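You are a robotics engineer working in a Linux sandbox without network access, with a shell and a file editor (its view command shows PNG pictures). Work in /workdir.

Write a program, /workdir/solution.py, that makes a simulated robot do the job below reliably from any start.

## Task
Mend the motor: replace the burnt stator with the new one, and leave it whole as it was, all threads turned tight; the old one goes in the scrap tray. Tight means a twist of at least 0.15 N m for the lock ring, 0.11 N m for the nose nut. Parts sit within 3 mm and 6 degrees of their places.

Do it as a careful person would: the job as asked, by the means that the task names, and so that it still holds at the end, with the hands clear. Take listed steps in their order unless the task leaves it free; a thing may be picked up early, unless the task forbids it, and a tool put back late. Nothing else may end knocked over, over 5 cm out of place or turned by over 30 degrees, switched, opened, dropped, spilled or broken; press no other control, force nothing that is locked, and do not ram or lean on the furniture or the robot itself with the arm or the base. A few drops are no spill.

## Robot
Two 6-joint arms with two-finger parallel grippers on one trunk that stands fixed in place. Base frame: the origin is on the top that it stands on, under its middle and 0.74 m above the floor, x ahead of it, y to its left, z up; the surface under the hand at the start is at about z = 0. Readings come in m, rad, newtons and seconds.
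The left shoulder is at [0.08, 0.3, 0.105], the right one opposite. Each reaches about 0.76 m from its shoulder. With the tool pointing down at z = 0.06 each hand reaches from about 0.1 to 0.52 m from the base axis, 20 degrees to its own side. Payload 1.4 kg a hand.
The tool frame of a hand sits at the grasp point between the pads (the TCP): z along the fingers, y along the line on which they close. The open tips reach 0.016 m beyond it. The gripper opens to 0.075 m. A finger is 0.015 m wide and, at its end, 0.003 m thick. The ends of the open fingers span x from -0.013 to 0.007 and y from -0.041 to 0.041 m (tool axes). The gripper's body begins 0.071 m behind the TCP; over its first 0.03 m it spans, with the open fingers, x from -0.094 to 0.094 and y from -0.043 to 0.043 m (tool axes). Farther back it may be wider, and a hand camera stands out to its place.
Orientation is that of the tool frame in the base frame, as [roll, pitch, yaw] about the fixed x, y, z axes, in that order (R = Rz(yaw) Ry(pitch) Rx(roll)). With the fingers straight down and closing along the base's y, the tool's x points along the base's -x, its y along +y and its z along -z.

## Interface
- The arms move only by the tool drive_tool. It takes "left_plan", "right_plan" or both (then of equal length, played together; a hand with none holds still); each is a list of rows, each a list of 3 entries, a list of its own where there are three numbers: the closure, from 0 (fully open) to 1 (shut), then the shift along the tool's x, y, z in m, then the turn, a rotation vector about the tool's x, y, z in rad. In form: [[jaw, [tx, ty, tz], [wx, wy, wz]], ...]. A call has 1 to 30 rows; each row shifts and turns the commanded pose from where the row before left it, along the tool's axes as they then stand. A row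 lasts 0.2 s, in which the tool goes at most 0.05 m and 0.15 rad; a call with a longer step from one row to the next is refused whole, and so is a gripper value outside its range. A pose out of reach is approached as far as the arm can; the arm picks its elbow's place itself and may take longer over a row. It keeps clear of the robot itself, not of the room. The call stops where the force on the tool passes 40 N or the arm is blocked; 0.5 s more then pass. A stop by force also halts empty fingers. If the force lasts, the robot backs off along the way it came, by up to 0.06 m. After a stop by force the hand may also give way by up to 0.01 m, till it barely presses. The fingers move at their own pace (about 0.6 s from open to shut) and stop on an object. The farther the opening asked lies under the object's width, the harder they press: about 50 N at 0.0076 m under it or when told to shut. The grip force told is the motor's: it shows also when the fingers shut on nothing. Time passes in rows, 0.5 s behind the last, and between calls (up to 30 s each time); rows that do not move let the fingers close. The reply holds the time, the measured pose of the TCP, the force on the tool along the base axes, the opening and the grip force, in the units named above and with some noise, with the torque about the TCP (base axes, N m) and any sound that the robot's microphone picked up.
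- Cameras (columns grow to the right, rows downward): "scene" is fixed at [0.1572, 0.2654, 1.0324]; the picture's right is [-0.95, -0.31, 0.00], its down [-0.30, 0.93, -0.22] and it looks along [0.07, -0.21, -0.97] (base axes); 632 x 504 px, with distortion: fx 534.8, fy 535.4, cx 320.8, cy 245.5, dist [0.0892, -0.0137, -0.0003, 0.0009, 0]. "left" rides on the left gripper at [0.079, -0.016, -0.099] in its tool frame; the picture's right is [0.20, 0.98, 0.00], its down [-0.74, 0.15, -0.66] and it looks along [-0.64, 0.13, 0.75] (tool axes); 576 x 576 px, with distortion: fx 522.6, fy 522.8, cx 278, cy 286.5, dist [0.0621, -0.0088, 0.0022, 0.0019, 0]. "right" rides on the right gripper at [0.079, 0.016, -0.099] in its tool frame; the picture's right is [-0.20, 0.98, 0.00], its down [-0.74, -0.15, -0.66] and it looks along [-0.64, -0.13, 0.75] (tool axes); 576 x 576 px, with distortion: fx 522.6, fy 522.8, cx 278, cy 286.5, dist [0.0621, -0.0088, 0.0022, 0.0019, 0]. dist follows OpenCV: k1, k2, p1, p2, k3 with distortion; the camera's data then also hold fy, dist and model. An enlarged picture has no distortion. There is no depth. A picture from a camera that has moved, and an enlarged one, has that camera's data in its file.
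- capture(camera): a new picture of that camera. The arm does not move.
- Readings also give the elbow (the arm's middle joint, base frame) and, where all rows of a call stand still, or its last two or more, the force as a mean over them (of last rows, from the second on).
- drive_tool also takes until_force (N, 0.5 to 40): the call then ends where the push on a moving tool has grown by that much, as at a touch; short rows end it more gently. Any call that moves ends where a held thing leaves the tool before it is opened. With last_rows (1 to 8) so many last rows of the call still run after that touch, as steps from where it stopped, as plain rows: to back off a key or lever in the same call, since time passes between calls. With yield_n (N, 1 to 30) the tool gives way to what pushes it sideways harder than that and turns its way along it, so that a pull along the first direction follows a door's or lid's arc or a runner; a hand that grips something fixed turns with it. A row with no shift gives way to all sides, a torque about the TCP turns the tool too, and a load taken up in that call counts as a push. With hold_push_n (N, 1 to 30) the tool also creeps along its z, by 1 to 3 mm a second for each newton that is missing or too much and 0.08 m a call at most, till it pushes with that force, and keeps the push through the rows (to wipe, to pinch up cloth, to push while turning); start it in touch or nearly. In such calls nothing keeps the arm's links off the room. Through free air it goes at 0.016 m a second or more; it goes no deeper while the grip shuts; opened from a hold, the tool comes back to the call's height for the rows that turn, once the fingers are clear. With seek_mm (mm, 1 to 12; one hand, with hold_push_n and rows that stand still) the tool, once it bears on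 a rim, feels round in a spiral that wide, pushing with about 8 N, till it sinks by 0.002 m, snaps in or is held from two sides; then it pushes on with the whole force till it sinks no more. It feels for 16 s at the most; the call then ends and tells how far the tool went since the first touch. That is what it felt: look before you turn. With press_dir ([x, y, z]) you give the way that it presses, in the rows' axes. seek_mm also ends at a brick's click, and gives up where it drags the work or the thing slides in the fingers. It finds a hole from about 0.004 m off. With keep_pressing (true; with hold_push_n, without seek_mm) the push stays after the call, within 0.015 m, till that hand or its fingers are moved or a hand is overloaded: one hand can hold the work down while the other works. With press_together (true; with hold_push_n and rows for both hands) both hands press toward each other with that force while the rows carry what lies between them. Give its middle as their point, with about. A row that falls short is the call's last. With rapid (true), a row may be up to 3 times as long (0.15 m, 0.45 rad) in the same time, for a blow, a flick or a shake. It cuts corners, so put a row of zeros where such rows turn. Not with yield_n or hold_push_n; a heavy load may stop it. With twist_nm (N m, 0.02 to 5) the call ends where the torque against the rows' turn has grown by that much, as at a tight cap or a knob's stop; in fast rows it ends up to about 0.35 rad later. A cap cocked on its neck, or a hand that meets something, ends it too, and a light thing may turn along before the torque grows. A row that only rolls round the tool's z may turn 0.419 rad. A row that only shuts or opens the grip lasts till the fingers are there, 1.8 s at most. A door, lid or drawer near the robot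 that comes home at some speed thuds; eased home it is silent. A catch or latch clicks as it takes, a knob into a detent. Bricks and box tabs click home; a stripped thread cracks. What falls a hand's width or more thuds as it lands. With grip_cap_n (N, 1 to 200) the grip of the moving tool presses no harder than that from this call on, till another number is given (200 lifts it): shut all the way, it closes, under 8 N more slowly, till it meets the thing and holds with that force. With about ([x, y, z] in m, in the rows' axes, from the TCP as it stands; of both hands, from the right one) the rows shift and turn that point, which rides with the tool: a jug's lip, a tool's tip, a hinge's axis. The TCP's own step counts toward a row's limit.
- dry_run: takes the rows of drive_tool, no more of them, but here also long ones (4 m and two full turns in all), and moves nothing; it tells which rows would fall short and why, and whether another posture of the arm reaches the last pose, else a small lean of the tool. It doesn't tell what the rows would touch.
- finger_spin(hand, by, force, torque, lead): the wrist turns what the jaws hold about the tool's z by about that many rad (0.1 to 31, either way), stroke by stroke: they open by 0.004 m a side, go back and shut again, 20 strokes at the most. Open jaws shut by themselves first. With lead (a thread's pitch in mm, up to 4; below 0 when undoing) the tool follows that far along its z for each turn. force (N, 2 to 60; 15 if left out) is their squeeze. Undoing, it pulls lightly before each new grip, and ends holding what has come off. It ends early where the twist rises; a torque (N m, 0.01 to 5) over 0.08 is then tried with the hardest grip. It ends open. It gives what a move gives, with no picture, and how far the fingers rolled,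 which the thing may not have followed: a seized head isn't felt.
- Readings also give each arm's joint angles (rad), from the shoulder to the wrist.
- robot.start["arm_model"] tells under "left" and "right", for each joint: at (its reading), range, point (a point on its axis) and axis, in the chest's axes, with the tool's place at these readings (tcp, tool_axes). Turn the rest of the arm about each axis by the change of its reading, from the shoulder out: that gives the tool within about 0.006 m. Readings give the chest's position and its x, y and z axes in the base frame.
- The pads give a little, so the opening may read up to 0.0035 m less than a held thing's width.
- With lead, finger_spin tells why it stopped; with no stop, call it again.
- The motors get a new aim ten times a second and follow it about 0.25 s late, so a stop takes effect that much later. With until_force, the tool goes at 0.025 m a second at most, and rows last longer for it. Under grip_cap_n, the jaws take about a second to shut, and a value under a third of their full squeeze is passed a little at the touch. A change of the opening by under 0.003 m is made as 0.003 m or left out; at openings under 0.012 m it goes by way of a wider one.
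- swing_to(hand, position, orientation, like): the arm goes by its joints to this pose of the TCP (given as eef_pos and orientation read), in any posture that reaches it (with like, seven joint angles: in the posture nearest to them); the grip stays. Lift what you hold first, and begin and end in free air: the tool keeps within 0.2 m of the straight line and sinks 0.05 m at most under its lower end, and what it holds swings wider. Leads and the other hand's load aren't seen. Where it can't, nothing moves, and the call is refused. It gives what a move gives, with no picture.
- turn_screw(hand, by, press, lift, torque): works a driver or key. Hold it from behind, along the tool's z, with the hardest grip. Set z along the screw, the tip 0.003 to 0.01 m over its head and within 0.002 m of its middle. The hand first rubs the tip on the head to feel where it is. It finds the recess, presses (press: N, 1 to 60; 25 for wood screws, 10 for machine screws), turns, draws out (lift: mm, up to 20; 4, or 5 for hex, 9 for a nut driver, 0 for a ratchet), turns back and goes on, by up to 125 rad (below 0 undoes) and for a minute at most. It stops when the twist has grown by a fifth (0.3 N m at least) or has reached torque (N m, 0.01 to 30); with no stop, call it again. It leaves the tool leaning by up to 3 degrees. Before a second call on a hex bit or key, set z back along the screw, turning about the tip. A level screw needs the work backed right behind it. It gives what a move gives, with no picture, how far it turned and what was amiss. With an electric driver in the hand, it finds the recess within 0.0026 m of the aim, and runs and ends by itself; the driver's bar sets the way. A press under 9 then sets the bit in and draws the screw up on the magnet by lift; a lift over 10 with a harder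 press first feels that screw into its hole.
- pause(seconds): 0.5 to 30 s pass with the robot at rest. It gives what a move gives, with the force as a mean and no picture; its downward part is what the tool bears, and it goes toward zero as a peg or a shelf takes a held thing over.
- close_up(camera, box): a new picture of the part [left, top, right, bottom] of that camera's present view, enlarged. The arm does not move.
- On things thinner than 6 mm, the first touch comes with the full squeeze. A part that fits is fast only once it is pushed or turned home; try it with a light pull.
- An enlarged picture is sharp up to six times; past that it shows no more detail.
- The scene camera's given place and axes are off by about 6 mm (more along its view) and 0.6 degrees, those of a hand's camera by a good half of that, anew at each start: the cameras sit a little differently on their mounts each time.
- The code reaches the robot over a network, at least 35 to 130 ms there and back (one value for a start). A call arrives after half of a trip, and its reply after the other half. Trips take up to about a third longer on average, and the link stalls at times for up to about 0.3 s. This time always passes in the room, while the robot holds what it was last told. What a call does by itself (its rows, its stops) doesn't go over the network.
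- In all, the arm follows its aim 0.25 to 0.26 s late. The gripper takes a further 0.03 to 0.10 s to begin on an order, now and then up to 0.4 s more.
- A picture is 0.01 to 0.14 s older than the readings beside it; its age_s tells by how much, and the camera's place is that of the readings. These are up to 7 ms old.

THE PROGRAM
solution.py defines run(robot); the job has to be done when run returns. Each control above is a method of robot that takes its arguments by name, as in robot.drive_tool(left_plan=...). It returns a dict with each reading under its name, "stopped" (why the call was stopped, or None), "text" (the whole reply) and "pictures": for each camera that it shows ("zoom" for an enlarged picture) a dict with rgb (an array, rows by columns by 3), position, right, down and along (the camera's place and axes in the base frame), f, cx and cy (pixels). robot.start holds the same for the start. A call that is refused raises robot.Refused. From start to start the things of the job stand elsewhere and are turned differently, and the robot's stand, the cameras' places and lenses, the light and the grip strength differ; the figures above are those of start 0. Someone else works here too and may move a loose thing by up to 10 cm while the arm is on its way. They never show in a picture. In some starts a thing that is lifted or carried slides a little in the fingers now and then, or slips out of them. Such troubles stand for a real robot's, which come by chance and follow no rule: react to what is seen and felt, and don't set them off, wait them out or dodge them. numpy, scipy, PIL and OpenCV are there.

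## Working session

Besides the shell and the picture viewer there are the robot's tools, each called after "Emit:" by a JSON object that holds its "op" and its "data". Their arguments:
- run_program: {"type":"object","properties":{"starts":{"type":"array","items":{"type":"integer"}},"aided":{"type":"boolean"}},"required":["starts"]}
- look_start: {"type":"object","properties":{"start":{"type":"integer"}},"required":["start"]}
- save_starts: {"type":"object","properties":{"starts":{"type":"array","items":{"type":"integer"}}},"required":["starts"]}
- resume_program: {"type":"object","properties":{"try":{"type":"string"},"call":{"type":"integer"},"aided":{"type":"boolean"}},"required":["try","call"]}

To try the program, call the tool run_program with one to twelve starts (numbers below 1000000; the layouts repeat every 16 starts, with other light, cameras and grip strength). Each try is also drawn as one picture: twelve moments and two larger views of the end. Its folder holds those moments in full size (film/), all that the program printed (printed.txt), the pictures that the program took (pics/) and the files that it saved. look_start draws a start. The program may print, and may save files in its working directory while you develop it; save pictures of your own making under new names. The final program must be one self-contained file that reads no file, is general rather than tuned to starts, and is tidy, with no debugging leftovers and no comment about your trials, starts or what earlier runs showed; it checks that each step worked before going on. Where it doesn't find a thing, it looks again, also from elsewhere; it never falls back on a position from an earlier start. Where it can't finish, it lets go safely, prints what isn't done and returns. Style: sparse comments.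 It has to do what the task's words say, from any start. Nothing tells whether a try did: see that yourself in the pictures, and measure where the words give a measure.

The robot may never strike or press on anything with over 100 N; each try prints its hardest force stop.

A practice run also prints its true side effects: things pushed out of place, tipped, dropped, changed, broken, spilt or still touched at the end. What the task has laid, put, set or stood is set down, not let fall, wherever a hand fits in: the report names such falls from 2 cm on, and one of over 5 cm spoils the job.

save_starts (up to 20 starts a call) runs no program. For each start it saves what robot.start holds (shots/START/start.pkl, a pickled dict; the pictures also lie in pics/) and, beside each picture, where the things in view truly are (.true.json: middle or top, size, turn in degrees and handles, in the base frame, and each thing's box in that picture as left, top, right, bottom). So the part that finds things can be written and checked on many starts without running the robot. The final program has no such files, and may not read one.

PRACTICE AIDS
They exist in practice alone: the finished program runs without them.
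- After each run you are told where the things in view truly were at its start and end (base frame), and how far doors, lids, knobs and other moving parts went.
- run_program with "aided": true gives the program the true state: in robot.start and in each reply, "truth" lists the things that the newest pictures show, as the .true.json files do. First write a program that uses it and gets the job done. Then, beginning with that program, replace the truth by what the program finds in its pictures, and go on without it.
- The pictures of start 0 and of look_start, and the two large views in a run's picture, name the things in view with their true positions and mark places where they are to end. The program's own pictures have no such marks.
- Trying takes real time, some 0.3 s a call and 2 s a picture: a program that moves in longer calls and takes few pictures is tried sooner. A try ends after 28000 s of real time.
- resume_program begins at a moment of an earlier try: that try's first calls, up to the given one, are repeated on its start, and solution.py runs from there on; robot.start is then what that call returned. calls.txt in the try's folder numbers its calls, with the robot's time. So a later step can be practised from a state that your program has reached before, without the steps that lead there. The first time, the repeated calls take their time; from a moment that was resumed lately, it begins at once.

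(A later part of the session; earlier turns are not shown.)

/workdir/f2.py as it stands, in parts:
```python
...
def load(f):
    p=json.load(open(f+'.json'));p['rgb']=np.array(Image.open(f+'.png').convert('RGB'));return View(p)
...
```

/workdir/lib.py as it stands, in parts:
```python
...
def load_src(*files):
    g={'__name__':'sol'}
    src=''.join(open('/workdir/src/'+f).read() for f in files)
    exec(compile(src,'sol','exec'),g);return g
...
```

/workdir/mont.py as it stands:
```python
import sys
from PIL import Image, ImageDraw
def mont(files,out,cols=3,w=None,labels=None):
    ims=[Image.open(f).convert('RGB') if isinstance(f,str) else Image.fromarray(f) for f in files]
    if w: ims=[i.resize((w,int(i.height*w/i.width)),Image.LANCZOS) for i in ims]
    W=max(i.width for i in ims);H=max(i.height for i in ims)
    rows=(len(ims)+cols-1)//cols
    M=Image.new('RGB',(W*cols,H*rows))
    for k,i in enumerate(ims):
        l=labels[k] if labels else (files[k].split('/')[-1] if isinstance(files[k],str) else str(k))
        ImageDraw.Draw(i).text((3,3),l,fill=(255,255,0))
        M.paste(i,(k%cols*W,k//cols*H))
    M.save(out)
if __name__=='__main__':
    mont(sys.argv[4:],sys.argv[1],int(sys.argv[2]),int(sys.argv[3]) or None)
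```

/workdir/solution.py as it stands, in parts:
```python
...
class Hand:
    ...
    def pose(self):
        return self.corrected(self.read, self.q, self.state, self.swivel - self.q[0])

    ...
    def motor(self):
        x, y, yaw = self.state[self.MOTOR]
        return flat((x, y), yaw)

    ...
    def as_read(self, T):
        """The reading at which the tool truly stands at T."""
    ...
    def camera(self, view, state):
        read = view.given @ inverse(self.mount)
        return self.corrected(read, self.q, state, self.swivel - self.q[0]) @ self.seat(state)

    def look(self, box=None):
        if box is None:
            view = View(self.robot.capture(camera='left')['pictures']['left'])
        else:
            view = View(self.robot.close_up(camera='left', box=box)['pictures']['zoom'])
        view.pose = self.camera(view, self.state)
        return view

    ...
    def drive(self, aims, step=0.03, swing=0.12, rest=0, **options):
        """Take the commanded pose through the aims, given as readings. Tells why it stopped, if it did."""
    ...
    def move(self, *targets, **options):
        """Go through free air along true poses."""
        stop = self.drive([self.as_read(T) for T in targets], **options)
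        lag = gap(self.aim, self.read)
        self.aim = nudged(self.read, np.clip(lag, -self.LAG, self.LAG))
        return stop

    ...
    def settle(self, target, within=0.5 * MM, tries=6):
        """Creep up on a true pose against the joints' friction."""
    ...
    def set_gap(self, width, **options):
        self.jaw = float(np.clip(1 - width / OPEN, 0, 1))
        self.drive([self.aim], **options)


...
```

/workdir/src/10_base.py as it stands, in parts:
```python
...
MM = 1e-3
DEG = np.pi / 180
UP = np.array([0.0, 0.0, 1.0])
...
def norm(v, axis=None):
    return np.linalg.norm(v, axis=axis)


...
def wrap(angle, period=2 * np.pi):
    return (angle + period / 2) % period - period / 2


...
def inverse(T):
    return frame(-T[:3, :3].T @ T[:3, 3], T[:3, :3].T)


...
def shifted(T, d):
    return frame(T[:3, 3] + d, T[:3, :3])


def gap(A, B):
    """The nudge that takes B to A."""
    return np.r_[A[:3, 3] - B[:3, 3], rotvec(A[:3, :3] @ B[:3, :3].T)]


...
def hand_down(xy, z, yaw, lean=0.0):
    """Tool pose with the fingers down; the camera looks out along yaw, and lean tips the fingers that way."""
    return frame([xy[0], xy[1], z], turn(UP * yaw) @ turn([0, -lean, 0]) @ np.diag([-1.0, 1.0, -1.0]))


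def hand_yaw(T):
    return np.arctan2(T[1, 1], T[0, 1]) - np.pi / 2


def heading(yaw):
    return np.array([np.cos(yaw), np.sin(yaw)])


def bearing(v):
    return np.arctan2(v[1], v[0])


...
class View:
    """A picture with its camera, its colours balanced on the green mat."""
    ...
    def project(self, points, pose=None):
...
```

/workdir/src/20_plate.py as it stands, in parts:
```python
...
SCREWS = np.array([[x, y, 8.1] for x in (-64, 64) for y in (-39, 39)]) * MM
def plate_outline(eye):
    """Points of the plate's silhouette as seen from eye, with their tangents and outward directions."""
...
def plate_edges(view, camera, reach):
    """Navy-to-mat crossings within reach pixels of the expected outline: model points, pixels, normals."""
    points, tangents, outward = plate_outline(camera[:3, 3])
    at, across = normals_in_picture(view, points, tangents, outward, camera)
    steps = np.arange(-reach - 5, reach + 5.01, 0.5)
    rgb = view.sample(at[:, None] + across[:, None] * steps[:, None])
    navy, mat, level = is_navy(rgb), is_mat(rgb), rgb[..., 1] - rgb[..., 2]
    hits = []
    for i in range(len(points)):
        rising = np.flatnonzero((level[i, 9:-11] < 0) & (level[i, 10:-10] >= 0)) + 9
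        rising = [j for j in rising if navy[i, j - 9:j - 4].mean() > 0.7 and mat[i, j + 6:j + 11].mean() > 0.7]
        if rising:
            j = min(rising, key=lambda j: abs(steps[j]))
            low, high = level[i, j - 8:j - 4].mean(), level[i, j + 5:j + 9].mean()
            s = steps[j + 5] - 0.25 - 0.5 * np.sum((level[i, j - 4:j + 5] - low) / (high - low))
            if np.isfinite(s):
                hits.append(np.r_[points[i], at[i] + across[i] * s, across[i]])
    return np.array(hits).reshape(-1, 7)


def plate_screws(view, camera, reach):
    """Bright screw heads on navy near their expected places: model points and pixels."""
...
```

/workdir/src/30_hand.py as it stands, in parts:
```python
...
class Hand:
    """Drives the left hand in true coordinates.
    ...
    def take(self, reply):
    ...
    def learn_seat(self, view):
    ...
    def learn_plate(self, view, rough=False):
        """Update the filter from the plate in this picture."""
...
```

```bash
cd /workdir && cat src/exp1.py src/dev_tail.py lib.py c5.py; ls runs runs/009_start0 runs/005_start0
```

```text
def run(robot):
    h = Hand(robot)
    T = robot.truth
    m = np.array(T['nose nut']['centre'][:2]); myaw = T['nose nut']['yaw'] * DEG
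    h.state[h.MOTOR] = [*m, myaw]
    say('seat', h.learn_seat(View(robot.start['pictures']['left'])), h.state[h.SEAT] * 1e3)
    az = bearing(m - h.chain.base)
    h.move(shifted(h.pose, [-0.03, 0, 0.025]))
    yaw0 = az + wrap(myaw - az, np.pi)
    for i, (yaw, back) in enumerate([(az - 0.9, 0.06), (az, 0.07), (yaw0, 0.07), (yaw0, 0.03)]):
        h.move(hand_down(h.motor[:2, 3] - heading(yaw) * back, 0.14, yaw))
        before = h.pose
        ok = h.learn_plate(h.look(), i == 0)
        say('plate', ok, gap(h.pose, before) * ([1e3] * 3 + [57.3] * 3), h.state[h.MOTOR] * [1e3, 1e3, 57.3])
    say(np.degrees(h.state[:9]))

    def rep(tag):
        P = inverse(h.motor) @ h.pose
        say('#%d' % robot.n, tag, 'p', P[:3, 3] * 1e3, 'tilt', -P[:2, 2] * 57.3, 'yaw %.0f' % (wrap(hand_yaw(P)) / DEG), 'w %.1f' % (h.width * 1e3), h.force, h.reply['left_torque'], h.reply['left_grasp_force'])

    def see(tag, name=None):
        v = h.look(); before = h.pose; ok = h.learn_plate(v)
        t = robot.truth.get(name)
        say('#%d' % robot.n, 'see', tag, ok, gap(h.pose, before) * ([1e3] * 3 + [57.3] * 3), t and (t['centre'], t['size'], t['yaw'], t['tilt'], t['foot_top_z'], t['n']))

    def over(z, yaw=yaw0):
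        return hand_down(h.motor[:2, 3], z, yaw)

    def park(name, spot, drop, yaw):
        h.move(shifted(h.pose, UP * (0.135 - h.pose[2, 3])), hand_down(spot, 0.135, yaw), hand_down(spot, drop + 0.012, yaw))
        h.settle(hand_down(spot, drop + 0.012, yaw))
        h.look(); t = robot.truth.get(name); say('held', t['centre'], t['tilt'], t['foot_top_z'], h.pose[:3, 3] * 1e3)
        h.look([170, 100, 370, 300])
        stop = h.drive([shifted(h.aim, UP * -0.02)], step=0.002, until_force=6)
        say('down', stop, h.pose[:3, 3] * 1e3, h.force, 'expected', drop * 1e3)
        h.set_gap(h.width + 0.014)
        h.move(hand_down(spot, 0.05, yaw))
        h.look(); t = robot.truth.get(name); say('parked', name, spot, t['centre'], t['size'], t['yaw'], t['tilt'], t['foot_top_z'])
        h.move(hand_down(spot, 0.135, yaw))

    def spot(r, a):
        return h.chain.base + r * heading(a)

    def grab(name, z, dia, yaw):
        h.set_gap(min(OPEN, dia + 0.02))
        h.move(hand_down(h.motor[:2, 3] - heading(yaw) * 0.05, 0.135, yaw)); see('standoff')
        h.look([150, 50, 400, 300])
        h.move(over(0.13, yaw), over(z, yaw)); see('around', name)
        h.settle(over(z, yaw)); rep('settled')

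    grab('nose nut', 0.096, 0.023, az)
    h.set_gap(0); rep('shut'); see('shut', 'nose nut')
    for i in range(3):
        r = h.take(robot.finger_spin(hand='left', by=-6.3, force=40, lead=-1.5)); h.aim = h.read
        rep('spun'); see('spun', 'nose nut')
        if r['left_grasp_force'] > 3: break


import pickle as _pk, time as _tm
np.set_printoptions(linewidth=220, suppress=True, precision=2)
_LOG = []
_TXT = []


def say(*a):
    _TXT.append(' '.join(str(x) for x in a))


class _Proxy:
    def __init__(s, robot):
        s._r = robot; s.start = robot.start; s.Refused = robot.Refused; s.n = 0; s.truth = {}
        s._keep('start', {}, robot.start)

    def _keep(s, name, kw, r):
        for t in r.get('truth', []):
            if 'centre' in t: s.truth[t['name']] = dict(t, n=s.n)
        _LOG.append((name, kw, {k: (v if k != 'pictures' else {c: {a: b for a, b in p.items() if a != 'rgb'} for c, p in v.items()}) for k, v in r.items()}))

    def __getattr__(s, name):
        f = getattr(s._r, name)

        def g(**kw):
            r = f(**kw); s.n += 1; s._keep(name, kw, r)
            if name == 'finger_spin' or r.get('stopped') or 'sound' in r['text'] or 'reach' in r['text']:
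                say('   #%d' % s.n, name, {k: v for k, v in kw.items() if 'plan' not in k}, '|', r.get('stopped'), '|', [l for l in r['text'].split('\n') if not l.startswith(('left_', 'right_', 'chest', 'clock', 'left joints'))])
            return r
        return g


_run = run


def run(robot):
    p = _Proxy(robot); t = _tm.time()
    try:
        _run(p)
    except Exception:
        import traceback; say(traceback.format_exc()); print(traceback.format_exc()[-600:])
    finally:
        say('real', round(_tm.time() - t), 'calls', p.n)
        _pk.dump(_LOG, open('log.pkl', 'wb')); open('say.txt', 'w').write('\n'.join(_TXT) + '\n')
import sys,glob,json,pickle,os
from PIL import Image
def load_src(*files):
    g={'__name__':'sol'}
    src=''.join(open('/workdir/src/'+f).read() for f in files)
    exec(compile(src,'sol','exec'),g);return g
def pic(f):
    f=f[:-4] if f.endswith('.png') else f
    import numpy as np
    p=json.load(open(f+'.json'));p['rgb']=np.array(Image.open(f+'.png').convert('RGB'));return p
from lib import *
from mont import mont
globals().update({k:v for k,v in load_src('10_base.py','20_plate.py','30_hand.py').items() if k[0]!='_'})
np.set_printoptions(linewidth=220,suppress=True,formatter={'float':'{:6.2f}'.format})
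class R: pass
ims=[]
for run,st in(('005_start0',0),('005_start4',4)):
    am,m,log=pickle.load(open('runs/%s/log.pkl'%run,'rb'))
    r=R();r.start=pickle.load(open('shots/%d/start.pkl'%st,'rb'));h=Hand(r);h.learn_seat(View(r.start['pictures']['left']))
    h.state[h.MOTOR]=[m[0]+0.006,m[1]-0.008,-134*DEG]
    for i,l in enumerate([log[j] for j in(9,0,6,7,8,3,4,5,1,2,9,10,11,12,13,14,15,16,17)]):
        h.take(l[0]);v=View(l[1]);b=inverse(h.motor)@h.pose
        if i==1:h.learn_seat(v)
        ok=h.learn_plate(v,i==0);e=gap(inverse(h.motor)@h.pose,b)
        print(ok,e[:3]*1e3,e[3:]/DEG,h.state[h.MOTOR]*[1e3,1e3,57.3],h.state[:6]/DEG)
        if i in(0,1,11):
            im=v.rgb.copy();im[is_navy(im)]=[0,0,255];ims.append(np.clip(im,0,255).astype(np.uint8))
            P=apply(h.motor,np.array([[.05,-.025,.007],[-.05,-.025,.007],[0,-.045,.007],[.07,0,.065],[-.07,0,.065]]))
            print(np.array(tints(v.sample(v.project(P)))).ravel())
mont(ims,'tmp/m.png',3,400)
runs:
002_start0
003_start14
004_start0
005_start0
005_start4
005_start7
007_start14
008_start24
008_start8
009_start0

runs/005_start0:
calls.txt
film
film.png
log.pkl
pics
printed.txt
solution.py

runs/009_start0:
calls.txt
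film
film.png
log.pkl
pics
printed.txt
say.txt
solution.py
```

View /workdir/start0/pics/000_scene.png

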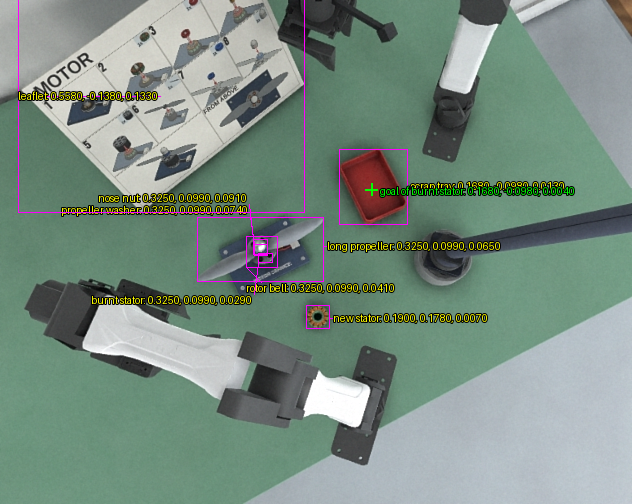

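```bash
cd /workdir && cat runs/009_start0/say.txt | cut -c1-260; ls runs/009_start0/pics; cat runs/009_start0/calls.txt | cut -c1-150 | head -50
```

```text
seat True [-5.06  1.53  3.61 -2.84 -1.26  4.28]
plate True [ 3.11 -0.08  1.99 -0.28 -0.71 -0.54] [ 322.77   98.04 -134.81]
plate True [-5.85  3.47 -1.85  2.47  1.96  0.22] [ 308.02  109.83 -134.35]
plate True [-1.47  1.31  0.69 -0.15  0.62 -0.23] [ 305.47  109.28 -134.51]
plate True [-0.36  0.27 -0.14  0.03  0.03  0.  ] [ 305.16  109.75 -134.5 ]
[ 0.17  0.92 -0.52  2.27  0.35 -0.33 -0.07 -0.02  0.01]
#12 see standoff True [-0.06  0.02 -0.21  0.08  0.05  0.04] None
#15 see around True [-2.76  2.07  0.98 -0.3   0.36 -0.2 ] ([0.325, 0.099, 0.091], [0.023, 0.023, 0.025], -135.0, 0, [0.078, 0.103], 15)
#21 settled p [ 0.23 -0.99 94.99] tilt [0.06 0.32] yaw 98 w 42.9 [-0.2 -0.1 -0.1] [-0.01, 0.0, -0.02] 0.1
#22 shut p [ 1.08 -0.99 95.  ] tilt [0.01 0.31] yaw 98 w 21.5 [ 0.1  0.3 -0.3] [-0.14, 0.02, 0.04] 50.5
#23 see shut True [ 1.31  0.36 -0.15  0.02 -0.05  0.06] ([0.325, 0.099, 0.091], [0.023, 0.023, 0.025], -135.0, 0, [0.078, 0.103], 23)
   #24 finger_spin {'hand': 'left', 'by': -6.3, 'force': 40, 'lead': -1.5} | None | ['fingers rolled: -1.885', 'strokes: 5']
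#24 spun p [-4.05 11.04 90.61] tilt [ 1.27 -2.17] yaw -139 w 74.6 [-0.2 -0.3  0.1] [-0.01, 0.02, 0.01] 0.1
#25 see spun True [ 0.25 -0.23 -0.31  0.   -0.01  0.08] ([0.325, 0.099, 0.091], [0.023, 0.023, 0.025], -39.0, 0, [0.078, 0.104], 25)
   #26 finger_spin {'hand': 'left', 'by': -6.3, 'force': 40, 'lead': -1.5} | None | ['fingers rolled: -0.052', 'strokes: 3']
#26 spun p [-8.4  13.93 77.23] tilt [-0.08 -1.2 ] yaw -138 w 74.6 [0.4 0.1 0.7] [-0.02, 0.01, -0.03] 0.1
#27 see spun True [ 0.03 -0.07 -0.02 -0.04 -0.07  0.  ] ([0.325, 0.099, 0.091], [0.023, 0.023, 0.025], -36.0, 0, [0.078, 0.104], 27)
   #28 finger_spin {'hand': 'left', 'by': -6.3, 'force': 40, 'lead': -1.5} | None | ['fingers rolled: -0.052', 'strokes: 3']
#28 spun p [-8.21 10.63 72.31] tilt [-0.62 -1.09] yaw -138 w 74.9 [-0.3 -0.5  0.6] [0.04, 0.05, -0.03] 0.1
#29 see spun True [-0.11  0.05  0.39 -0.05 -0.01 -0.01] ([0.325, 0.099, 0.091], [0.023, 0.023, 0.025], -36.0, 0, [0.078, 0.104], 29)
real 174 calls 29
000_left.json
000_left.png
000_right.json
000_right.png
000_scene.json
000_scene.png
003_left.json
003_left.png
006_left.json
006_left.png
008_left.json
008_left.png
010_left.json
010_left.png
014_left.json
014_left.png
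015_zoom.json
015_zoom.png
017_left.json
017_left.png
027_left.json
027_left.png
030_left.json
030_left.png
033_left.json
033_left.png
036_left.json
036_left.png
1 1.0 s drive_tool
2 4.3 s drive_tool
3 4.4 s capture
4 7.0 s drive_tool
5 7.2 s capture
6 10.3 s drive_tool
7 10.4 s capture
8 11.5 s drive_tool
9 11.6 s capture
10 12.7 s drive_tool
11 15.7 s drive_tool
12 15.8 s capture
13 16.0 s close_up
14 17.4 s drive_tool
15 17.6 s capture
16 18.4 s drive_tool
17 19.3 s drive_tool
18 20.1 s drive_tool
19 20.9 s drive_tool
20 21.8 s drive_tool
21 22.6 s drive_tool
22 23.6 s drive_tool
23 23.7 s capture
24 98.8 s finger_spin
25 98.9 s capture
26 169.9 s finger_spin
27 170.0 s capture
28 239.2 s finger_spin
29 239.3 s capture
```

```bash
cd /workdir && sed -i 's/(gb < -0.09) \& (rg < -0.05)/(gb < -0.055) \& (rg < -0.04)/' src/10_base.py && cat > c6.py <<'EOF'
from lib import *
from mont import mont
globals().update({k:v for k,v in load_src('10_base.py','20_plate.py','30_hand.py').items() if k[0]!='_'})
np.set_printoptions(linewidth=220,suppress=True,formatter={'float':'{:6.2f}'.format})
class R: pass
ims=[]
for run,st in(('005_start0',0),('005_start4',4)):
    am,m,log=pickle.load(open('runs/%s/log.pkl'%run,'rb'))
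    for j in (9,0,6,3):
        r=R();r.start=pickle.load(open('shots/%d/start.pkl'%st,'rb'));h=Hand(r);h.learn_seat(View(r.start['pictures']['left']))
        h.state[h.MOTOR]=[m[0]+0.006,m[1]-0.008,-134*DEG]
        l=log[j]
        h.take(l[0]);v=View(l[1]);b=inverse(h.motor)@h.pose
        ok=h.learn_plate(v,True);e=gap(inverse(h.motor)@h.pose,b)
        print(st,j,ok,e[:3]*1e3,e[3:]/DEG,h.state[h.MOTOR]*[1e3,1e3,57.3],h.state[:6]/DEG)
        im=np.clip(v.rgb*1.5,0,255).astype(np.uint8).copy()
        cam=inverse(h.motor)@v.pose
        for p in v.project(plate_outline(cam[:3,3])[0],cam):cv2.circle(im,tuple(p.astype(int)),1,(255,0,0),-1)
        for p in plate_edges(v,cam,4)[:,3:5]:cv2.circle(im,tuple(p.astype(int)),3,(255,255,0),1)
        for p in v.project(SCREWS,cam):cv2.circle(im,tuple(p.astype(int)),2,(255,0,0),-1)
        for p in plate_screws(v,cam,4)[:,3:5]:cv2.circle(im,tuple(p.astype(int)),8,(255,255,0),1)
        ims.append(im)
mont(ims,'tmp/m.png',4,450)
EOF
python3 c6.py; python3 c5.py
```

```text
0 9 True [ -1.98 -12.89  -5.26] [  5.69   0.27  -0.02] [332.14  84.50 -133.87] [  0.10  -2.10  -1.88  -1.66  -0.70   0.25]
0 0 True [ -2.37   6.29  -0.90] [ -2.24   0.56   0.05] [328.93  92.70 -134.00] [ -0.17   0.80   0.77   0.58   0.83  -0.10]
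0 6 True [ -4.19   7.34  -2.77] [ -2.81   0.61   0.07] [328.49  92.63 -134.02] [ -0.26   1.00   1.00   0.78   0.73  -0.17]
0 3 True [ -3.37   6.69  -1.32] [ -2.64   0.82   0.07] [328.90  92.52 -134.01] [ -0.21   0.93   0.91   0.73   1.01  -0.12]
4 9 True [  0.82   1.37  -0.93] [  2.68   0.04  -3.74] [331.02 163.17 -133.32] [  0.97  -0.86  -0.80  -0.84  -0.94  -2.06]
4 0 True [  2.78   3.83   0.04] [  1.23   0.27  -3.69] [330.21 165.79 -133.42] [  0.90  -0.32  -0.39  -0.54  -0.11  -2.19]
4 6 True [  6.44   9.81   0.09] [ -0.59   0.58  -3.56] [327.56 169.02 -133.52] [  0.77   0.44   0.21  -0.21   0.71  -2.30]
4 3 True [  5.46   7.80   0.84] [ -0.57   0.61  -3.59] [329.17 168.55 -133.53] [  0.80   0.40   0.15  -0.14   0.74  -2.31]
True [ -1.98 -12.89  -5.26] [  5.69   0.27  -0.02] [332.14  84.50 -133.87] [  0.10  -2.10  -1.88  -1.66  -0.70   0.25]
[ -0.09  -0.11  -0.09  -0.02  -0.02  -0.11  -0.12  -0.10  -0.01  -0.01  80.94  74.54  74.63 139.11 124.06]
False [  0.00   0.00   0.00] [  0.00   0.00   0.00] [332.14  84.50 -133.87] [  0.10  -2.10  -1.88  -1.66  -0.70   0.25]
[ -0.09  -0.11  -0.09  -0.02  -0.01  -0.12  -0.12  -0.11  -0.01  -0.01  77.75  74.25  70.72  81.18 132.00]
False [  0.00   0.00   0.00] [  0.00   0.00   0.00] [332.14  84.50 -133.87] [  0.10  -2.10  -1.88  -1.66  -0.70   0.25]
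True [  0.59   0.73  -3.07] [ -0.51  -0.17  -0.10] [331.97  84.07 -133.86] [  0.51  -0.79  -2.25  -2.15  -0.76   0.55]
True [  3.53   1.02   0.88] [ -0.47  -0.20  -0.16] [330.75  86.82 -135.32] [  2.05  -4.91   0.95  -0.80  -0.78   0.53]
False [  0.00   0.00   0.00] [  0.00   0.00   0.00] [330.75  86.82 -135.32] [  2.05  -4.91   0.95  -0.80  -0.78   0.53]
True [ -6.24   6.39  -3.76] [ -1.49  -0.08  -0.43] [330.02  89.06 -136.21] [  0.45  -7.78   4.03   0.34  -1.05  -2.37]
True [ -0.50   0.74  -0.49] [ -0.19  -0.29   0.12] [330.04  89.16 -135.91] [  0.19  -7.79   4.13   0.34  -1.20  -2.29]
False [  0.00   0.00   0.00] [  0.00   0.00   0.00] [330.04  89.16 -135.91] [  0.19  -7.79   4.13   0.34  -1.20  -2.29]
False [  0.00   0.00   0.00] [  0.00   0.00   0.00] [330.04  89.16 -135.91] [  0.19  -7.79   4.13   0.34  -1.20  -2.29]
True [ -0.78  -1.81   4.06] [ -0.28  -0.08   0.12] [329.54  88.13 -135.76] [  0.93  -5.93   2.82   0.03  -1.12  -1.33]
True [ -0.13   0.83   0.90] [ -0.08   0.00  -0.19] [329.29  88.38 -135.84] [  0.87  -6.07   2.73   0.35  -1.12  -1.51]
[ -0.09  -0.12  -0.09  -0.05  -0.02  -0.11  -0.12  -0.10   0.04   0.00  81.94  74.99  74.16  60.97 123.91]
False [  0.00   0.00   0.00] [  0.00   0.00   0.00] [329.29  88.38 -135.84] [  0.87  -6.07   2.73   0.35  -1.12  -1.51]
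False [  0.00   0.00   0.00] [  0.00   0.00   0.00] [329.29  88.38 -135.84] [  0.87  -6.07   2.73   0.35  -1.12  -1.51]
False [  0.00   0.00   0.00] [  0.00   0.00   0.00] [329.29  88.38 -135.84] [  0.87  -6.07   2.73   0.35  -1.12  -1.51]
False [  0.00   0.00   0.00] [  0.00   0.00   0.00] [329.29  88.38 -135.84] [  0.87  -6.07   2.73   0.35  -1.12  -1.51]
False [  0.00   0.00   0.00] [  0.00   0.00   0.00] [329.29  88.38 -135.84] [  0.87  -6.07   2.73   0.35  -1.12  -1.51]
False [  0.00   0.00   0.00] [  0.00   0.00   0.00] [329.29  88.38 -135.84] [  0.87  -6.07   2.73   0.35  -1.12  -1.51]
True [  0.01  -1.63   1.07] [ -0.28  -0.01  -0.05] [329.15  88.44 -135.92] [  1.01  -6.08   2.58   0.65  -1.09  -1.46]
True [  0.82   1.37  -0.93] [  2.68   0.04  -3.74] [331.02 163.17 -133.32] [  0.97  -0.86  -0.80  -0.84  -0.94  -2.06]
[ -0.09  -0.11  -0.08  -0.05  -0.02  -0.13  -0.13  -0.12   0.03  -0.01  76.69  70.79  67.34  61.98 129.32]
True [ -1.09   2.86   0.56] [ -0.31   0.10   0.02] [329.59 163.07 -133.67] [  0.56  -0.15  -0.88  -1.20  -0.80  -2.75]
[ -0.09  -0.10  -0.09  -0.02  -0.01  -0.13  -0.13  -0.12  -0.02  -0.02  74.22  74.87  66.54 142.41 134.47]
True [ -1.50   5.50  -1.63] [ -1.52  -0.12   0.21] [327.57 164.71 -133.62] [  0.44   0.13  -0.15  -0.79  -0.65  -2.66]
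True [  0.50   0.10   0.44] [ -0.15  -0.11  -0.01] [327.52 164.58 -134.33] [ -1.04  -0.67   0.73  -0.70  -0.71  -4.86]
True [  0.35   0.33   0.45] [ -0.11  -0.03  -0.03] [327.35 164.75 -134.43] [ -1.05  -1.07   1.05  -0.54  -0.68  -4.97]
True [ -0.31   0.52  -0.63] [ -0.24   0.17   0.04] [327.19 164.82 -134.76] [ -0.70  -1.15   1.19  -0.49  -0.55  -4.91]
True [  0.43   0.11   0.16] [ -0.13  -0.01   0.02] [327.39 164.93 -134.66] [ -0.64  -1.11   1.40  -0.68  -0.50  -4.73]
True [ -0.33   0.40   0.34] [ -0.16  -0.05   0.06] [327.05 165.01 -134.88] [ -0.52  -1.11   1.09  -0.31  -0.46  -4.81]
True [  1.12   0.29   0.30] [ -0.07   0.06  -0.17] [327.41 165.25 -134.57] [ -0.69  -0.95   0.99  -0.35  -0.39  -4.70]
True [ -1.74   0.46  -0.37] [ -0.20  -0.05   0.03] [326.21 165.33 -135.23] [ -0.81  -1.11  -0.00   0.89  -0.38  -5.48]
True [ -0.97  -0.38  -0.14] [  0.03  -0.05   0.16] [326.10 165.09 -135.31] [ -0.67  -1.05   0.10   0.74  -0.43  -5.38]
True [  0.81   0.43   0.45] [ -0.04   0.01  -0.17] [326.40 165.24 -135.03] [ -0.72  -0.84   0.12   0.54  -0.39  -5.19]
[ -0.09  -0.12  -0.09  -0.01  -0.01  -0.12  -0.13  -0.11  -0.01  -0.02  77.43  73.23  69.48  71.00 126.70]
True [  0.61  -0.35   0.69] [ -0.02   0.13  -0.02] [326.74 165.28 -134.91] [ -0.65  -0.86   0.39   0.26  -0.31  -4.99]
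True [  1.01   0.61  -0.76] [ -0.17   0.07  -0.05] [326.78 165.62 -134.90] [ -0.63  -0.90   0.32   0.44  -0.21  -4.98]
True [ -0.36  -0.09   0.23] [ -0.03   0.07   0.05] [326.71 165.62 -134.99] [ -0.53  -1.00   0.38   0.48  -0.17  -4.96]
True [  0.59   0.22   0.06] [ -0.11   0.17  -0.05] [326.80 165.81 -134.89] [ -0.54  -0.85   0.24   0.51  -0.05  -4.88]
True [ -0.17   0.80  -0.08] [ -0.01  -0.02  -0.03] [326.79 165.76 -134.99] [ -0.43  -0.82   0.38   0.36  -0.05  -4.88]
True [ -0.36  -0.69   0.21] [ -0.07   0.01   0.07] [326.86 165.65 -135.13] [ -0.38  -0.85   0.56   0.22  -0.04  -4.94]
True [ -0.15   0.42  -0.36] [ -0.09   0.01  -0.03] [326.73 165.72 -135.15] [ -0.36  -0.83   0.38   0.39  -0.02  -4.95]
```

View /workdir/tmp/m.png

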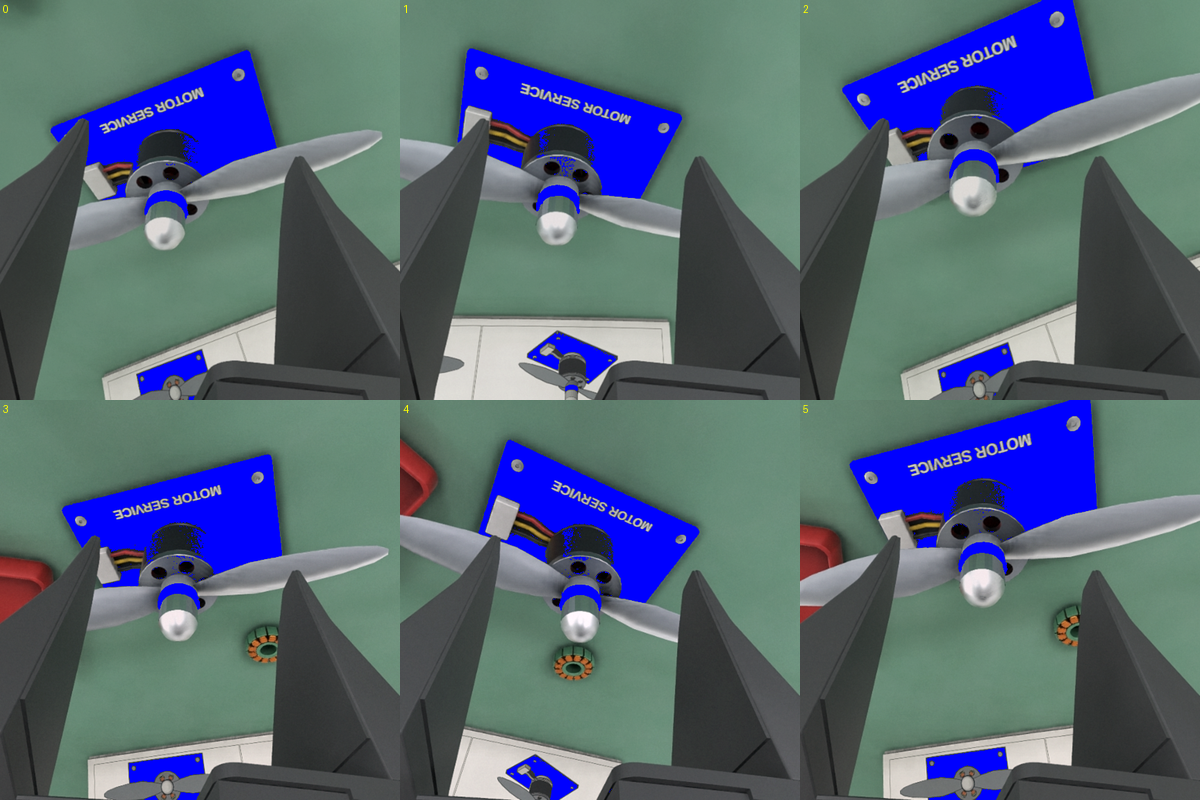

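```bash
cd /workdir && python3 c6.py >/dev/null
```

```text
(no output)
```

View /workdir/tmp/m.png

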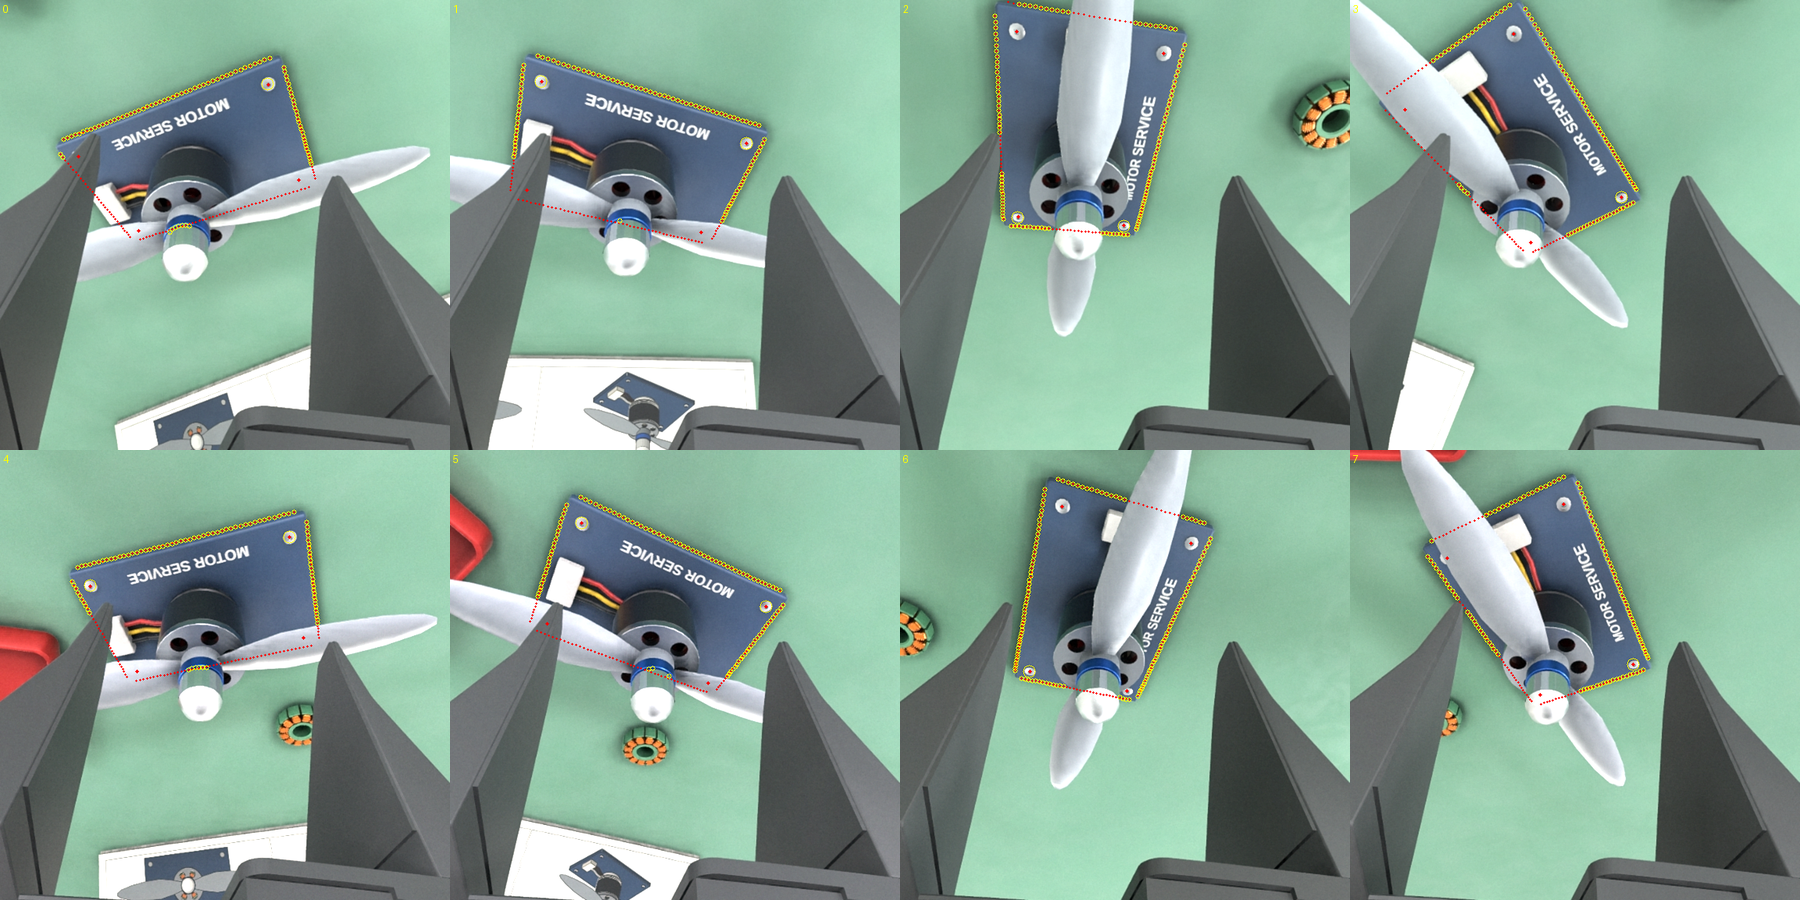

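```bash
cd /workdir && python3 - <<'EOF'
s=open('src/20_plate.py').read()
s=s.replace("""    points, tangents, outward = plate_outline(camera[:3, 3])
""","""    eye = camera[:3, 3]
    points, tangents, outward = plate_outline(eye)
    sight = points + (eye - points) * np.linspace(0, 0.12 / eye[2], 13)[:, None, None]
    free = norm(sight[..., :2], 2).min(0) > 22 * MM
    points, tangents, outward = points[free], tangents[free], outward[free]
""")
open('src/20_plate.py','w').write(s)
s=open('src/10_base.py').read()
s=s.replace("return (gb < -0.055) & (rg < -0.04)","return (gb < -0.055) & (gb > -0.2) & (rg < -0.04)")
open('src/10_base.py','w').write(s)
EOF
python3 c6.py; python3 c5.py | grep -v '^\[' | cut -c1-140
cat > src/dev_tail.py <<'EOF'


import pickle as _pk, time as _tm, io as _io, base64 as _b64, zlib as _zl
np.set_printoptions(linewidth=220, suppress=True, precision=2)
_LOG = []
_TXT = []
_CK = {}
_P = []
_RESUME = None


def say(*a):
    _TXT.append('#%d ' % (_P[0].n if _P else 0) + ' '.join(('%.2f' % x) if isinstance(x, float) else str(x) for x in a))


class _Pick(_pk.Pickler):
    def persistent_id(s, o):
        if isinstance(o, _Proxy): return 'robot'
        if isinstance(o, type) and o.__module__ == _Proxy.__module__ and globals().get(o.__name__) is o: return o.__name__


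class _Unpick(_pk.Unpickler):
    def persistent_load(s, k):
        return _P[0] if k == 'robot' else globals()[k]


def checkpoint(tag, obj):
    b = _io.BytesIO(); _Pick(b, 4).dump((_P[0].n, _P[0].truth, obj)); _CK[tag] = (_P[0].n, _zl.compress(b.getvalue()))
    say('CHECKPOINT', tag)


def truth(name):
    t = _P[0].truth.get(name)
    return t and '%s %s z%s yaw %s tilt %s (n%d)' % (name, t['centre'], t['foot_top_z'], t['yaw'], t['tilt'], t['n'])


class _Proxy:
    def __init__(s, robot):
        s._r = robot; s.start = robot.start; s.Refused = robot.Refused; s.n = 0; s.truth = {}
        s._keep('start', {}, robot.start)

    def _keep(s, name, kw, r):
        for t in r.get('truth', []):
            if 'centre' in t: s.truth[t['name']] = dict(t, n=s.n)
        _LOG.append((s.n, name, kw, {k: (v if k != 'pictures' else {c: {a: b for a, b in p.items() if a != 'rgb'} for c, p in v.items()}) for k, v in r.items()}))

    def __getattr__(s, name):
        f = getattr(s._r, name)

        def g(**kw):
            r = f(**kw); s.n += 1; s._keep(name, kw, r)
            extra = [l for l in r['text'].split('\n') if l and not l.startswith(('left_', 'right_', 'chest', 'clock', 'left joints', 'truth'))]
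            if name not in ('capture', 'close_up') and (r.get('stopped') or extra):
                say('   ', name, {k: v for k, v in kw.items() if 'plan' not in k}, '|', r.get('stopped'), '|', str(extra)[:400])
            return r
        return g


_run = run


def run(robot):
    p = _Proxy(robot); _P.append(p); t = _tm.time()
    try:
        if _RESUME:
            p.n, p.truth, obj = _Unpick(_io.BytesIO(_zl.decompress(_b64.b64decode(_RESUME)))).load()
            resume(p, obj)
        else:
            _run(p)
    except Exception:
        import traceback; say(traceback.format_exc()); print(traceback.format_exc()[-600:])
    finally:
        say('real', round(_tm.time() - t), 'calls', p.n)
        _pk.dump(_LOG, open('log.pkl', 'wb')); _pk.dump(_CK, open('ck.pkl', 'wb')); open('say.txt', 'w').write('\n'.join(_TXT) + '\n')
EOF
cat > mk.py <<'EOF'
# usage: mk.py "files" [run tag]
import sys,pickle,base64,ast
src=''.join(open('/workdir/src/'+f+'.py').read() for f in sys.argv[1].split())+open('/workdir/src/dev_tail.py').read()
if len(sys.argv)>2:
    n,b=pickle.load(open('/workdir/runs/%s/ck.pkl'%sys.argv[2],'rb'))[sys.argv[3]]
    src=src.replace('_RESUME = None','_RESUME = %r'%base64.b64encode(b).decode());print('resume at call',n)
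ast.parse(src);open('/workdir/solution.py','w').write(src)
EOF
cat > src/expb.py <<'EOF'


class Exp:
    def __init__(s, robot):
        s.h = h = Hand(robot); s.robot = robot
        T = robot.truth
        m = np.array(T['nose nut']['centre'][:2]); myaw = T['nose nut']['yaw'] * DEG
        h.state[h.MOTOR] = [*m, myaw]
        say('seat', h.learn_seat(View(robot.start['pictures']['left'])), h.state[h.SEAT] * 1e3)
        s.az = az = bearing(m - h.chain.base)
        h.move(shifted(h.pose, [-0.03, 0, 0.025]))
        s.yaw0 = yaw0 = az + wrap(myaw - az, np.pi)
        for i, (yaw, back) in enumerate([(az - 0.9, 0.06), (az, 0.07), (yaw0, 0.07), (yaw0, 0.03)]):
            h.move(hand_down(h.motor[:2, 3] - heading(yaw) * back, 0.14, yaw))
            before = h.pose
            ok = h.learn_plate(h.look(), i == 0)
            say('plate', ok, gap(h.pose, before) * ([1e3] * 3 + [57.3] * 3), h.state[h.MOTOR] * [1e3, 1e3, 57.3])
        say(np.degrees(h.state[:9]))

    def rep(s, tag):
        h = s.h
        P = inverse(h.motor) @ h.pose
        say(tag, 'p', P[:3, 3] * 1e3, 'tilt', -P[:2, 2] * 57.3, 'roll %.0f' % (wrap(hand_yaw(h.pose) - s.az) / DEG), 'lag', gap(h.aim, h.read) * ([1e3] * 3 + [57.3] * 3), 'w %.1f' % (h.width * 1e3), h.force, h.reply['left_torque'], h.reply['left_grasp_force'])

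    def see(s, tag, name=None):
        h = s.h
        v = h.look(); before = h.pose; ok = h.learn_plate(v)
        say('see', tag, ok, gap(h.pose, before) * ([1e3] * 3 + [57.3] * 3), truth(name))
        return v

    def over(s, z, yaw):
        return hand_down(s.h.motor[:2, 3], z, yaw)

    def arc(s, z0, z1, a, b, step=0.14):
        n = int(np.ceil(abs(b - a) / step))
        return [s.h.as_read(s.over(z0 + (z1 - z0) * t, a + (b - a) * t)) for t in np.arange(1, n + 1) / n]

    def spot(s, r, a):
        return s.h.chain.base + r * heading(a)
EOF
cat > src/exp2.py <<'EOF'


def run(robot):
    e = Exp(robot); h = e.h; az = e.az
    a, b, z = az - 1.6, az + 1.6, 0.097
    h.set_gap(0.043)
    h.move(hand_down(h.motor[:2, 3] - heading(a) * 0.05, 0.135, a)); e.see('standoff')
    h.move(e.over(0.13, a), e.over(z, a)); e.see('around', 'nose nut')
    checkpoint('nut', e)
    for i in range(8):
        h.settle(e.over(z, a), 0.8 * MM, 3); e.rep('settled')
        h.set_gap(0); e.rep('shut')
        if i == 0:
            for k in range(3):
                h.drive(e.arc(z, z, a + 0.1 * k, a + 0.1 * k + 0.1), swing=0.15); e.rep('bit')
            h.drive(e.arc(z, z + MM, a + 0.3, b), swing=0.15)
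        else:
            h.drive(e.arc(z, z + MM, a, b), swing=0.15)
        e.rep('turned'); e.see('turned', 'nose nut')
        z0 = h.pose[2, 3]
        h.drive([shifted(h.aim, UP * 5 * MM)]); e.rep('pull')
        if h.pose[2, 3] - z0 > 3 * MM:
            say('FREE'); break
        h.drive([shifted(h.aim, UP * -5 * MM)]); e.rep('unpull')
        h.set_gap(0.04)
        z += 0.7 * MM
        h.drive(e.arc(z, z, b, a), swing=0.15); e.rep('back')
    e.see('end', 'nose nut')
    checkpoint('free', e)
EOF
python3 mk.py "10_base 20_plate 30_hand expb exp2"
```

```text
0 9 True [ -0.72   3.79  -0.71] [ -1.31   0.72   0.13] [329.98  92.24 -134.03] [ -0.10   0.45   0.41   0.30   0.94   0.02]
0 0 True [ -2.14   6.55  -0.82] [ -2.35   0.64   0.08] [329.00  92.90 -134.01] [ -0.18   0.84   0.80   0.61   0.92  -0.09]
0 6 True [ -4.25   7.34  -2.74] [ -2.81   0.58   0.08] [328.45  92.62 -134.02] [ -0.26   0.99   1.01   0.78   0.70  -0.17]
0 3 True [ -3.37   6.69  -1.32] [ -2.64   0.82   0.07] [328.90  92.52 -134.01] [ -0.21   0.93   0.91   0.73   1.01  -0.12]
4 9 True [  1.89   7.09   0.96] [  0.07   0.37  -3.57] [329.92 165.70 -133.40] [  0.91   0.02  -0.03  -0.19   0.31  -2.05]
4 0 True [  3.29   6.57   0.75] [  0.03   0.43  -3.62] [329.80 167.03 -133.47] [  0.86   0.10  -0.03  -0.23   0.41  -2.21]
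4 6 True [  6.45   9.84   0.07] [ -0.60   0.59  -3.56] [327.56 169.04 -133.52] [  0.77   0.45   0.21  -0.20   0.72  -2.30]
4 3 True [  5.43   7.88   0.89] [ -0.61   0.59  -3.60] [329.13 168.57 -133.53] [  0.80   0.41   0.16  -0.13   0.73  -2.31]
True [ -0.72   3.79  -0.71] [ -1.31   0.72   0.13] [329.98  92.24 -134.03] [ -0.10   0.45   0.41   0.30   0.94   0.02]
True [ -0.89   2.78   0.15] [ -1.16  -0.05  -0.01] [329.08  93.60 -134.07] [  0.02   0.48   1.01   0.83   1.03   0.08]
True [ -1.81   0.14   0.49] [ -0.21  -0.34  -0.13] [328.72  93.41 -134.62] [ -0.33  -0.20   1.40   1.30   0.76  -0.97]
True [ -0.15   0.13   0.65] [  0.07  -0.01  -0.02] [328.44  93.58 -134.57] [ -0.13  -0.35   1.31   1.50   0.72  -0.72]
True [ -0.18  -0.21   0.04] [  0.02   0.00  -0.02] [328.44  93.40 -134.63] [ -0.19  -0.25   1.21   1.48   0.72  -0.86]
True [ -0.24  -0.27   0.07] [ -0.03   0.05   0.00] [328.33  93.44 -134.67] [ -0.03  -0.30   1.25   1.51   0.74  -0.74]
True [  0.06   0.28  -0.14] [ -0.00   0.02  -0.01] [328.30  93.50 -134.62] [ -0.00  -0.26   1.22   1.51   0.74  -0.65]
True [ -0.35   0.43  -0.03] [  0.01  -0.01   0.03] [328.15  93.48 -134.63] [  0.04  -0.20   1.15   1.52   0.73  -0.61]
True [  0.25   0.64  -0.11] [  0.05  -0.01  -0.01] [328.24  93.58 -134.55] [ -0.12  -0.22   1.09   1.58   0.72  -0.71]
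True [ -1.02  -0.48  -0.26] [  0.01  -0.02   0.02] [328.07  93.46 -134.71] [ -0.34  -0.25   0.67   2.00   0.70  -1.10]
True [ -0.28  -0.45  -0.04] [ -0.05   0.03   0.17] [328.02  93.41 -134.75] [ -0.25  -0.22   0.67   2.00   0.72  -1.01]
True [  0.49  -0.29  -0.11] [  0.04  -0.02  -0.12] [328.12  93.29 -134.69] [ -0.18  -0.09   0.77   1.75   0.69  -0.89]
True [  0.04  -0.32  -0.24] [  0.01   0.01  -0.04] [328.12  93.22 -134.68] [ -0.14  -0.03   0.75   1.70   0.69  -0.85]
True [  0.84   0.42  -0.04] [  0.05   0.01  -0.02] [328.24  93.40 -134.64] [ -0.19  -0.17   0.82   1.72   0.69  -0.88]
True [ -0.28  -0.88   0.14] [ -0.03   0.04   0.02] [328.53  93.28 -134.62] [ -0.06  -0.27   1.45   1.19   0.70  -0.72]
True [ -0.20  -0.38  -0.52] [ -0.02   0.02   0.00] [328.62  93.22 -134.65] [  0.03  -0.32   1.75   0.94   0.70  -0.66]
True [  0.59   0.28   0.21] [  0.02  -0.01  -0.05] [328.74  93.28 -134.59] [ -0.07  -0.33   1.77   0.92   0.70  -0.69]
True [ -0.33  -0.30  -0.05] [ -0.03   0.03  -0.04] [328.78  93.21 -134.61] [ -0.10  -0.31   1.80   0.87   0.71  -0.75]
True [ -0.96   0.36  -0.21] [  0.07  -0.01   0.05] [328.82  93.08 -134.65] [ -0.20  -0.29   1.83   0.81   0.69  -0.89]
True [  1.89   7.09   0.96] [  0.07   0.37  -3.57] [329.92 165.70 -133.40] [  0.91   0.02  -0.03  -0.19   0.31  -2.05]
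True [ -0.48   3.18   0.10] [ -0.05   0.10  -0.02] [328.41 166.37 -133.49] [  0.68   0.55  -0.21  -0.52   0.42  -2.36]
True [ -0.60   2.06  -0.30] [ -0.40  -0.05   0.04] [327.52 166.95 -133.62] [  0.60   0.47   0.06  -0.31   0.46  -2.52]
True [  0.36  -0.28   0.63] [  0.03  -0.05  -0.03] [327.53 166.71 -134.21] [ -0.46  -0.23   0.63  -0.23   0.43  -4.18]
True [ -0.05  -0.01   0.56] [  0.04   0.00  -0.02] [327.47 166.69 -134.26] [ -0.39  -0.35   0.66  -0.16   0.41  -4.18]
True [  0.19   0.07  -0.24] [ -0.15   0.12  -0.02] [327.51 166.85 -134.20] [ -0.36  -0.26   0.63  -0.13   0.50  -4.06]
True [  0.07  -0.12   0.02] [ -0.02  -0.01   0.01] [327.56 166.83 -134.20] [ -0.37  -0.25   0.69  -0.19   0.51  -4.08]
True [ -0.44  -0.02   0.33] [  0.01   0.01   0.02] [327.27 166.81 -134.39] [ -0.42  -0.32   0.43   0.13   0.51  -4.31]
True [  0.83  -0.13  -0.30] [  0.01   0.02  -0.17] [327.63 166.87 -134.12] [ -0.57  -0.26   0.51  -0.02   0.51  -4.23]
True [ -1.43  -0.36   0.13] [  0.02  -0.01   0.04] [326.90 166.78 -134.52] [ -0.88  -0.54  -0.04   0.78   0.47  -4.92]
True [ -1.02   0.12  -0.15] [ -0.05  -0.11   0.23] [326.71 166.59 -134.67] [ -0.68  -0.38   0.05   0.60   0.41  -4.83]
True [  0.54   0.06  -0.15] [ -0.00   0.00  -0.15] [326.99 166.60 -134.48] [ -0.67  -0.19   0.15   0.32   0.42  -4.67]
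True [  0.02  -0.01  -0.25] [  0.00   0.01  -0.01] [326.99 166.60 -134.48] [ -0.68  -0.14   0.09   0.34   0.42  -4.66]
True [  0.54   0.02   0.53] [  0.06  -0.02  -0.04] [327.06 166.67 -134.44] [ -0.73  -0.22   0.07   0.39   0.40  -4.69]
True [ -0.42  -0.27  -0.29] [ -0.02   0.02   0.06] [327.06 166.61 -134.47] [ -0.68  -0.32   0.24   0.33   0.40  -4.66]
True [ -0.18  -0.23  -0.53] [ -0.01   0.00  -0.00] [327.10 166.54 -134.50] [ -0.64  -0.37   0.39   0.22   0.39  -4.64]
True [  0.13   0.68   0.04] [  0.06   0.01  -0.05] [327.12 166.51 -134.52] [ -0.63  -0.40   0.55   0.09   0.39  -4.66]
True [ -0.47  -0.83  -0.14] [ -0.03   0.01   0.08] [327.20 166.37 -134.64] [ -0.62  -0.41   0.72  -0.08   0.38  -4.75]
True [ -0.10   0.15  -0.36] [ -0.02   0.02  -0.01] [327.14 166.39 -134.64] [ -0.63  -0.37   0.60  -0.00   0.39  -4.77]
```

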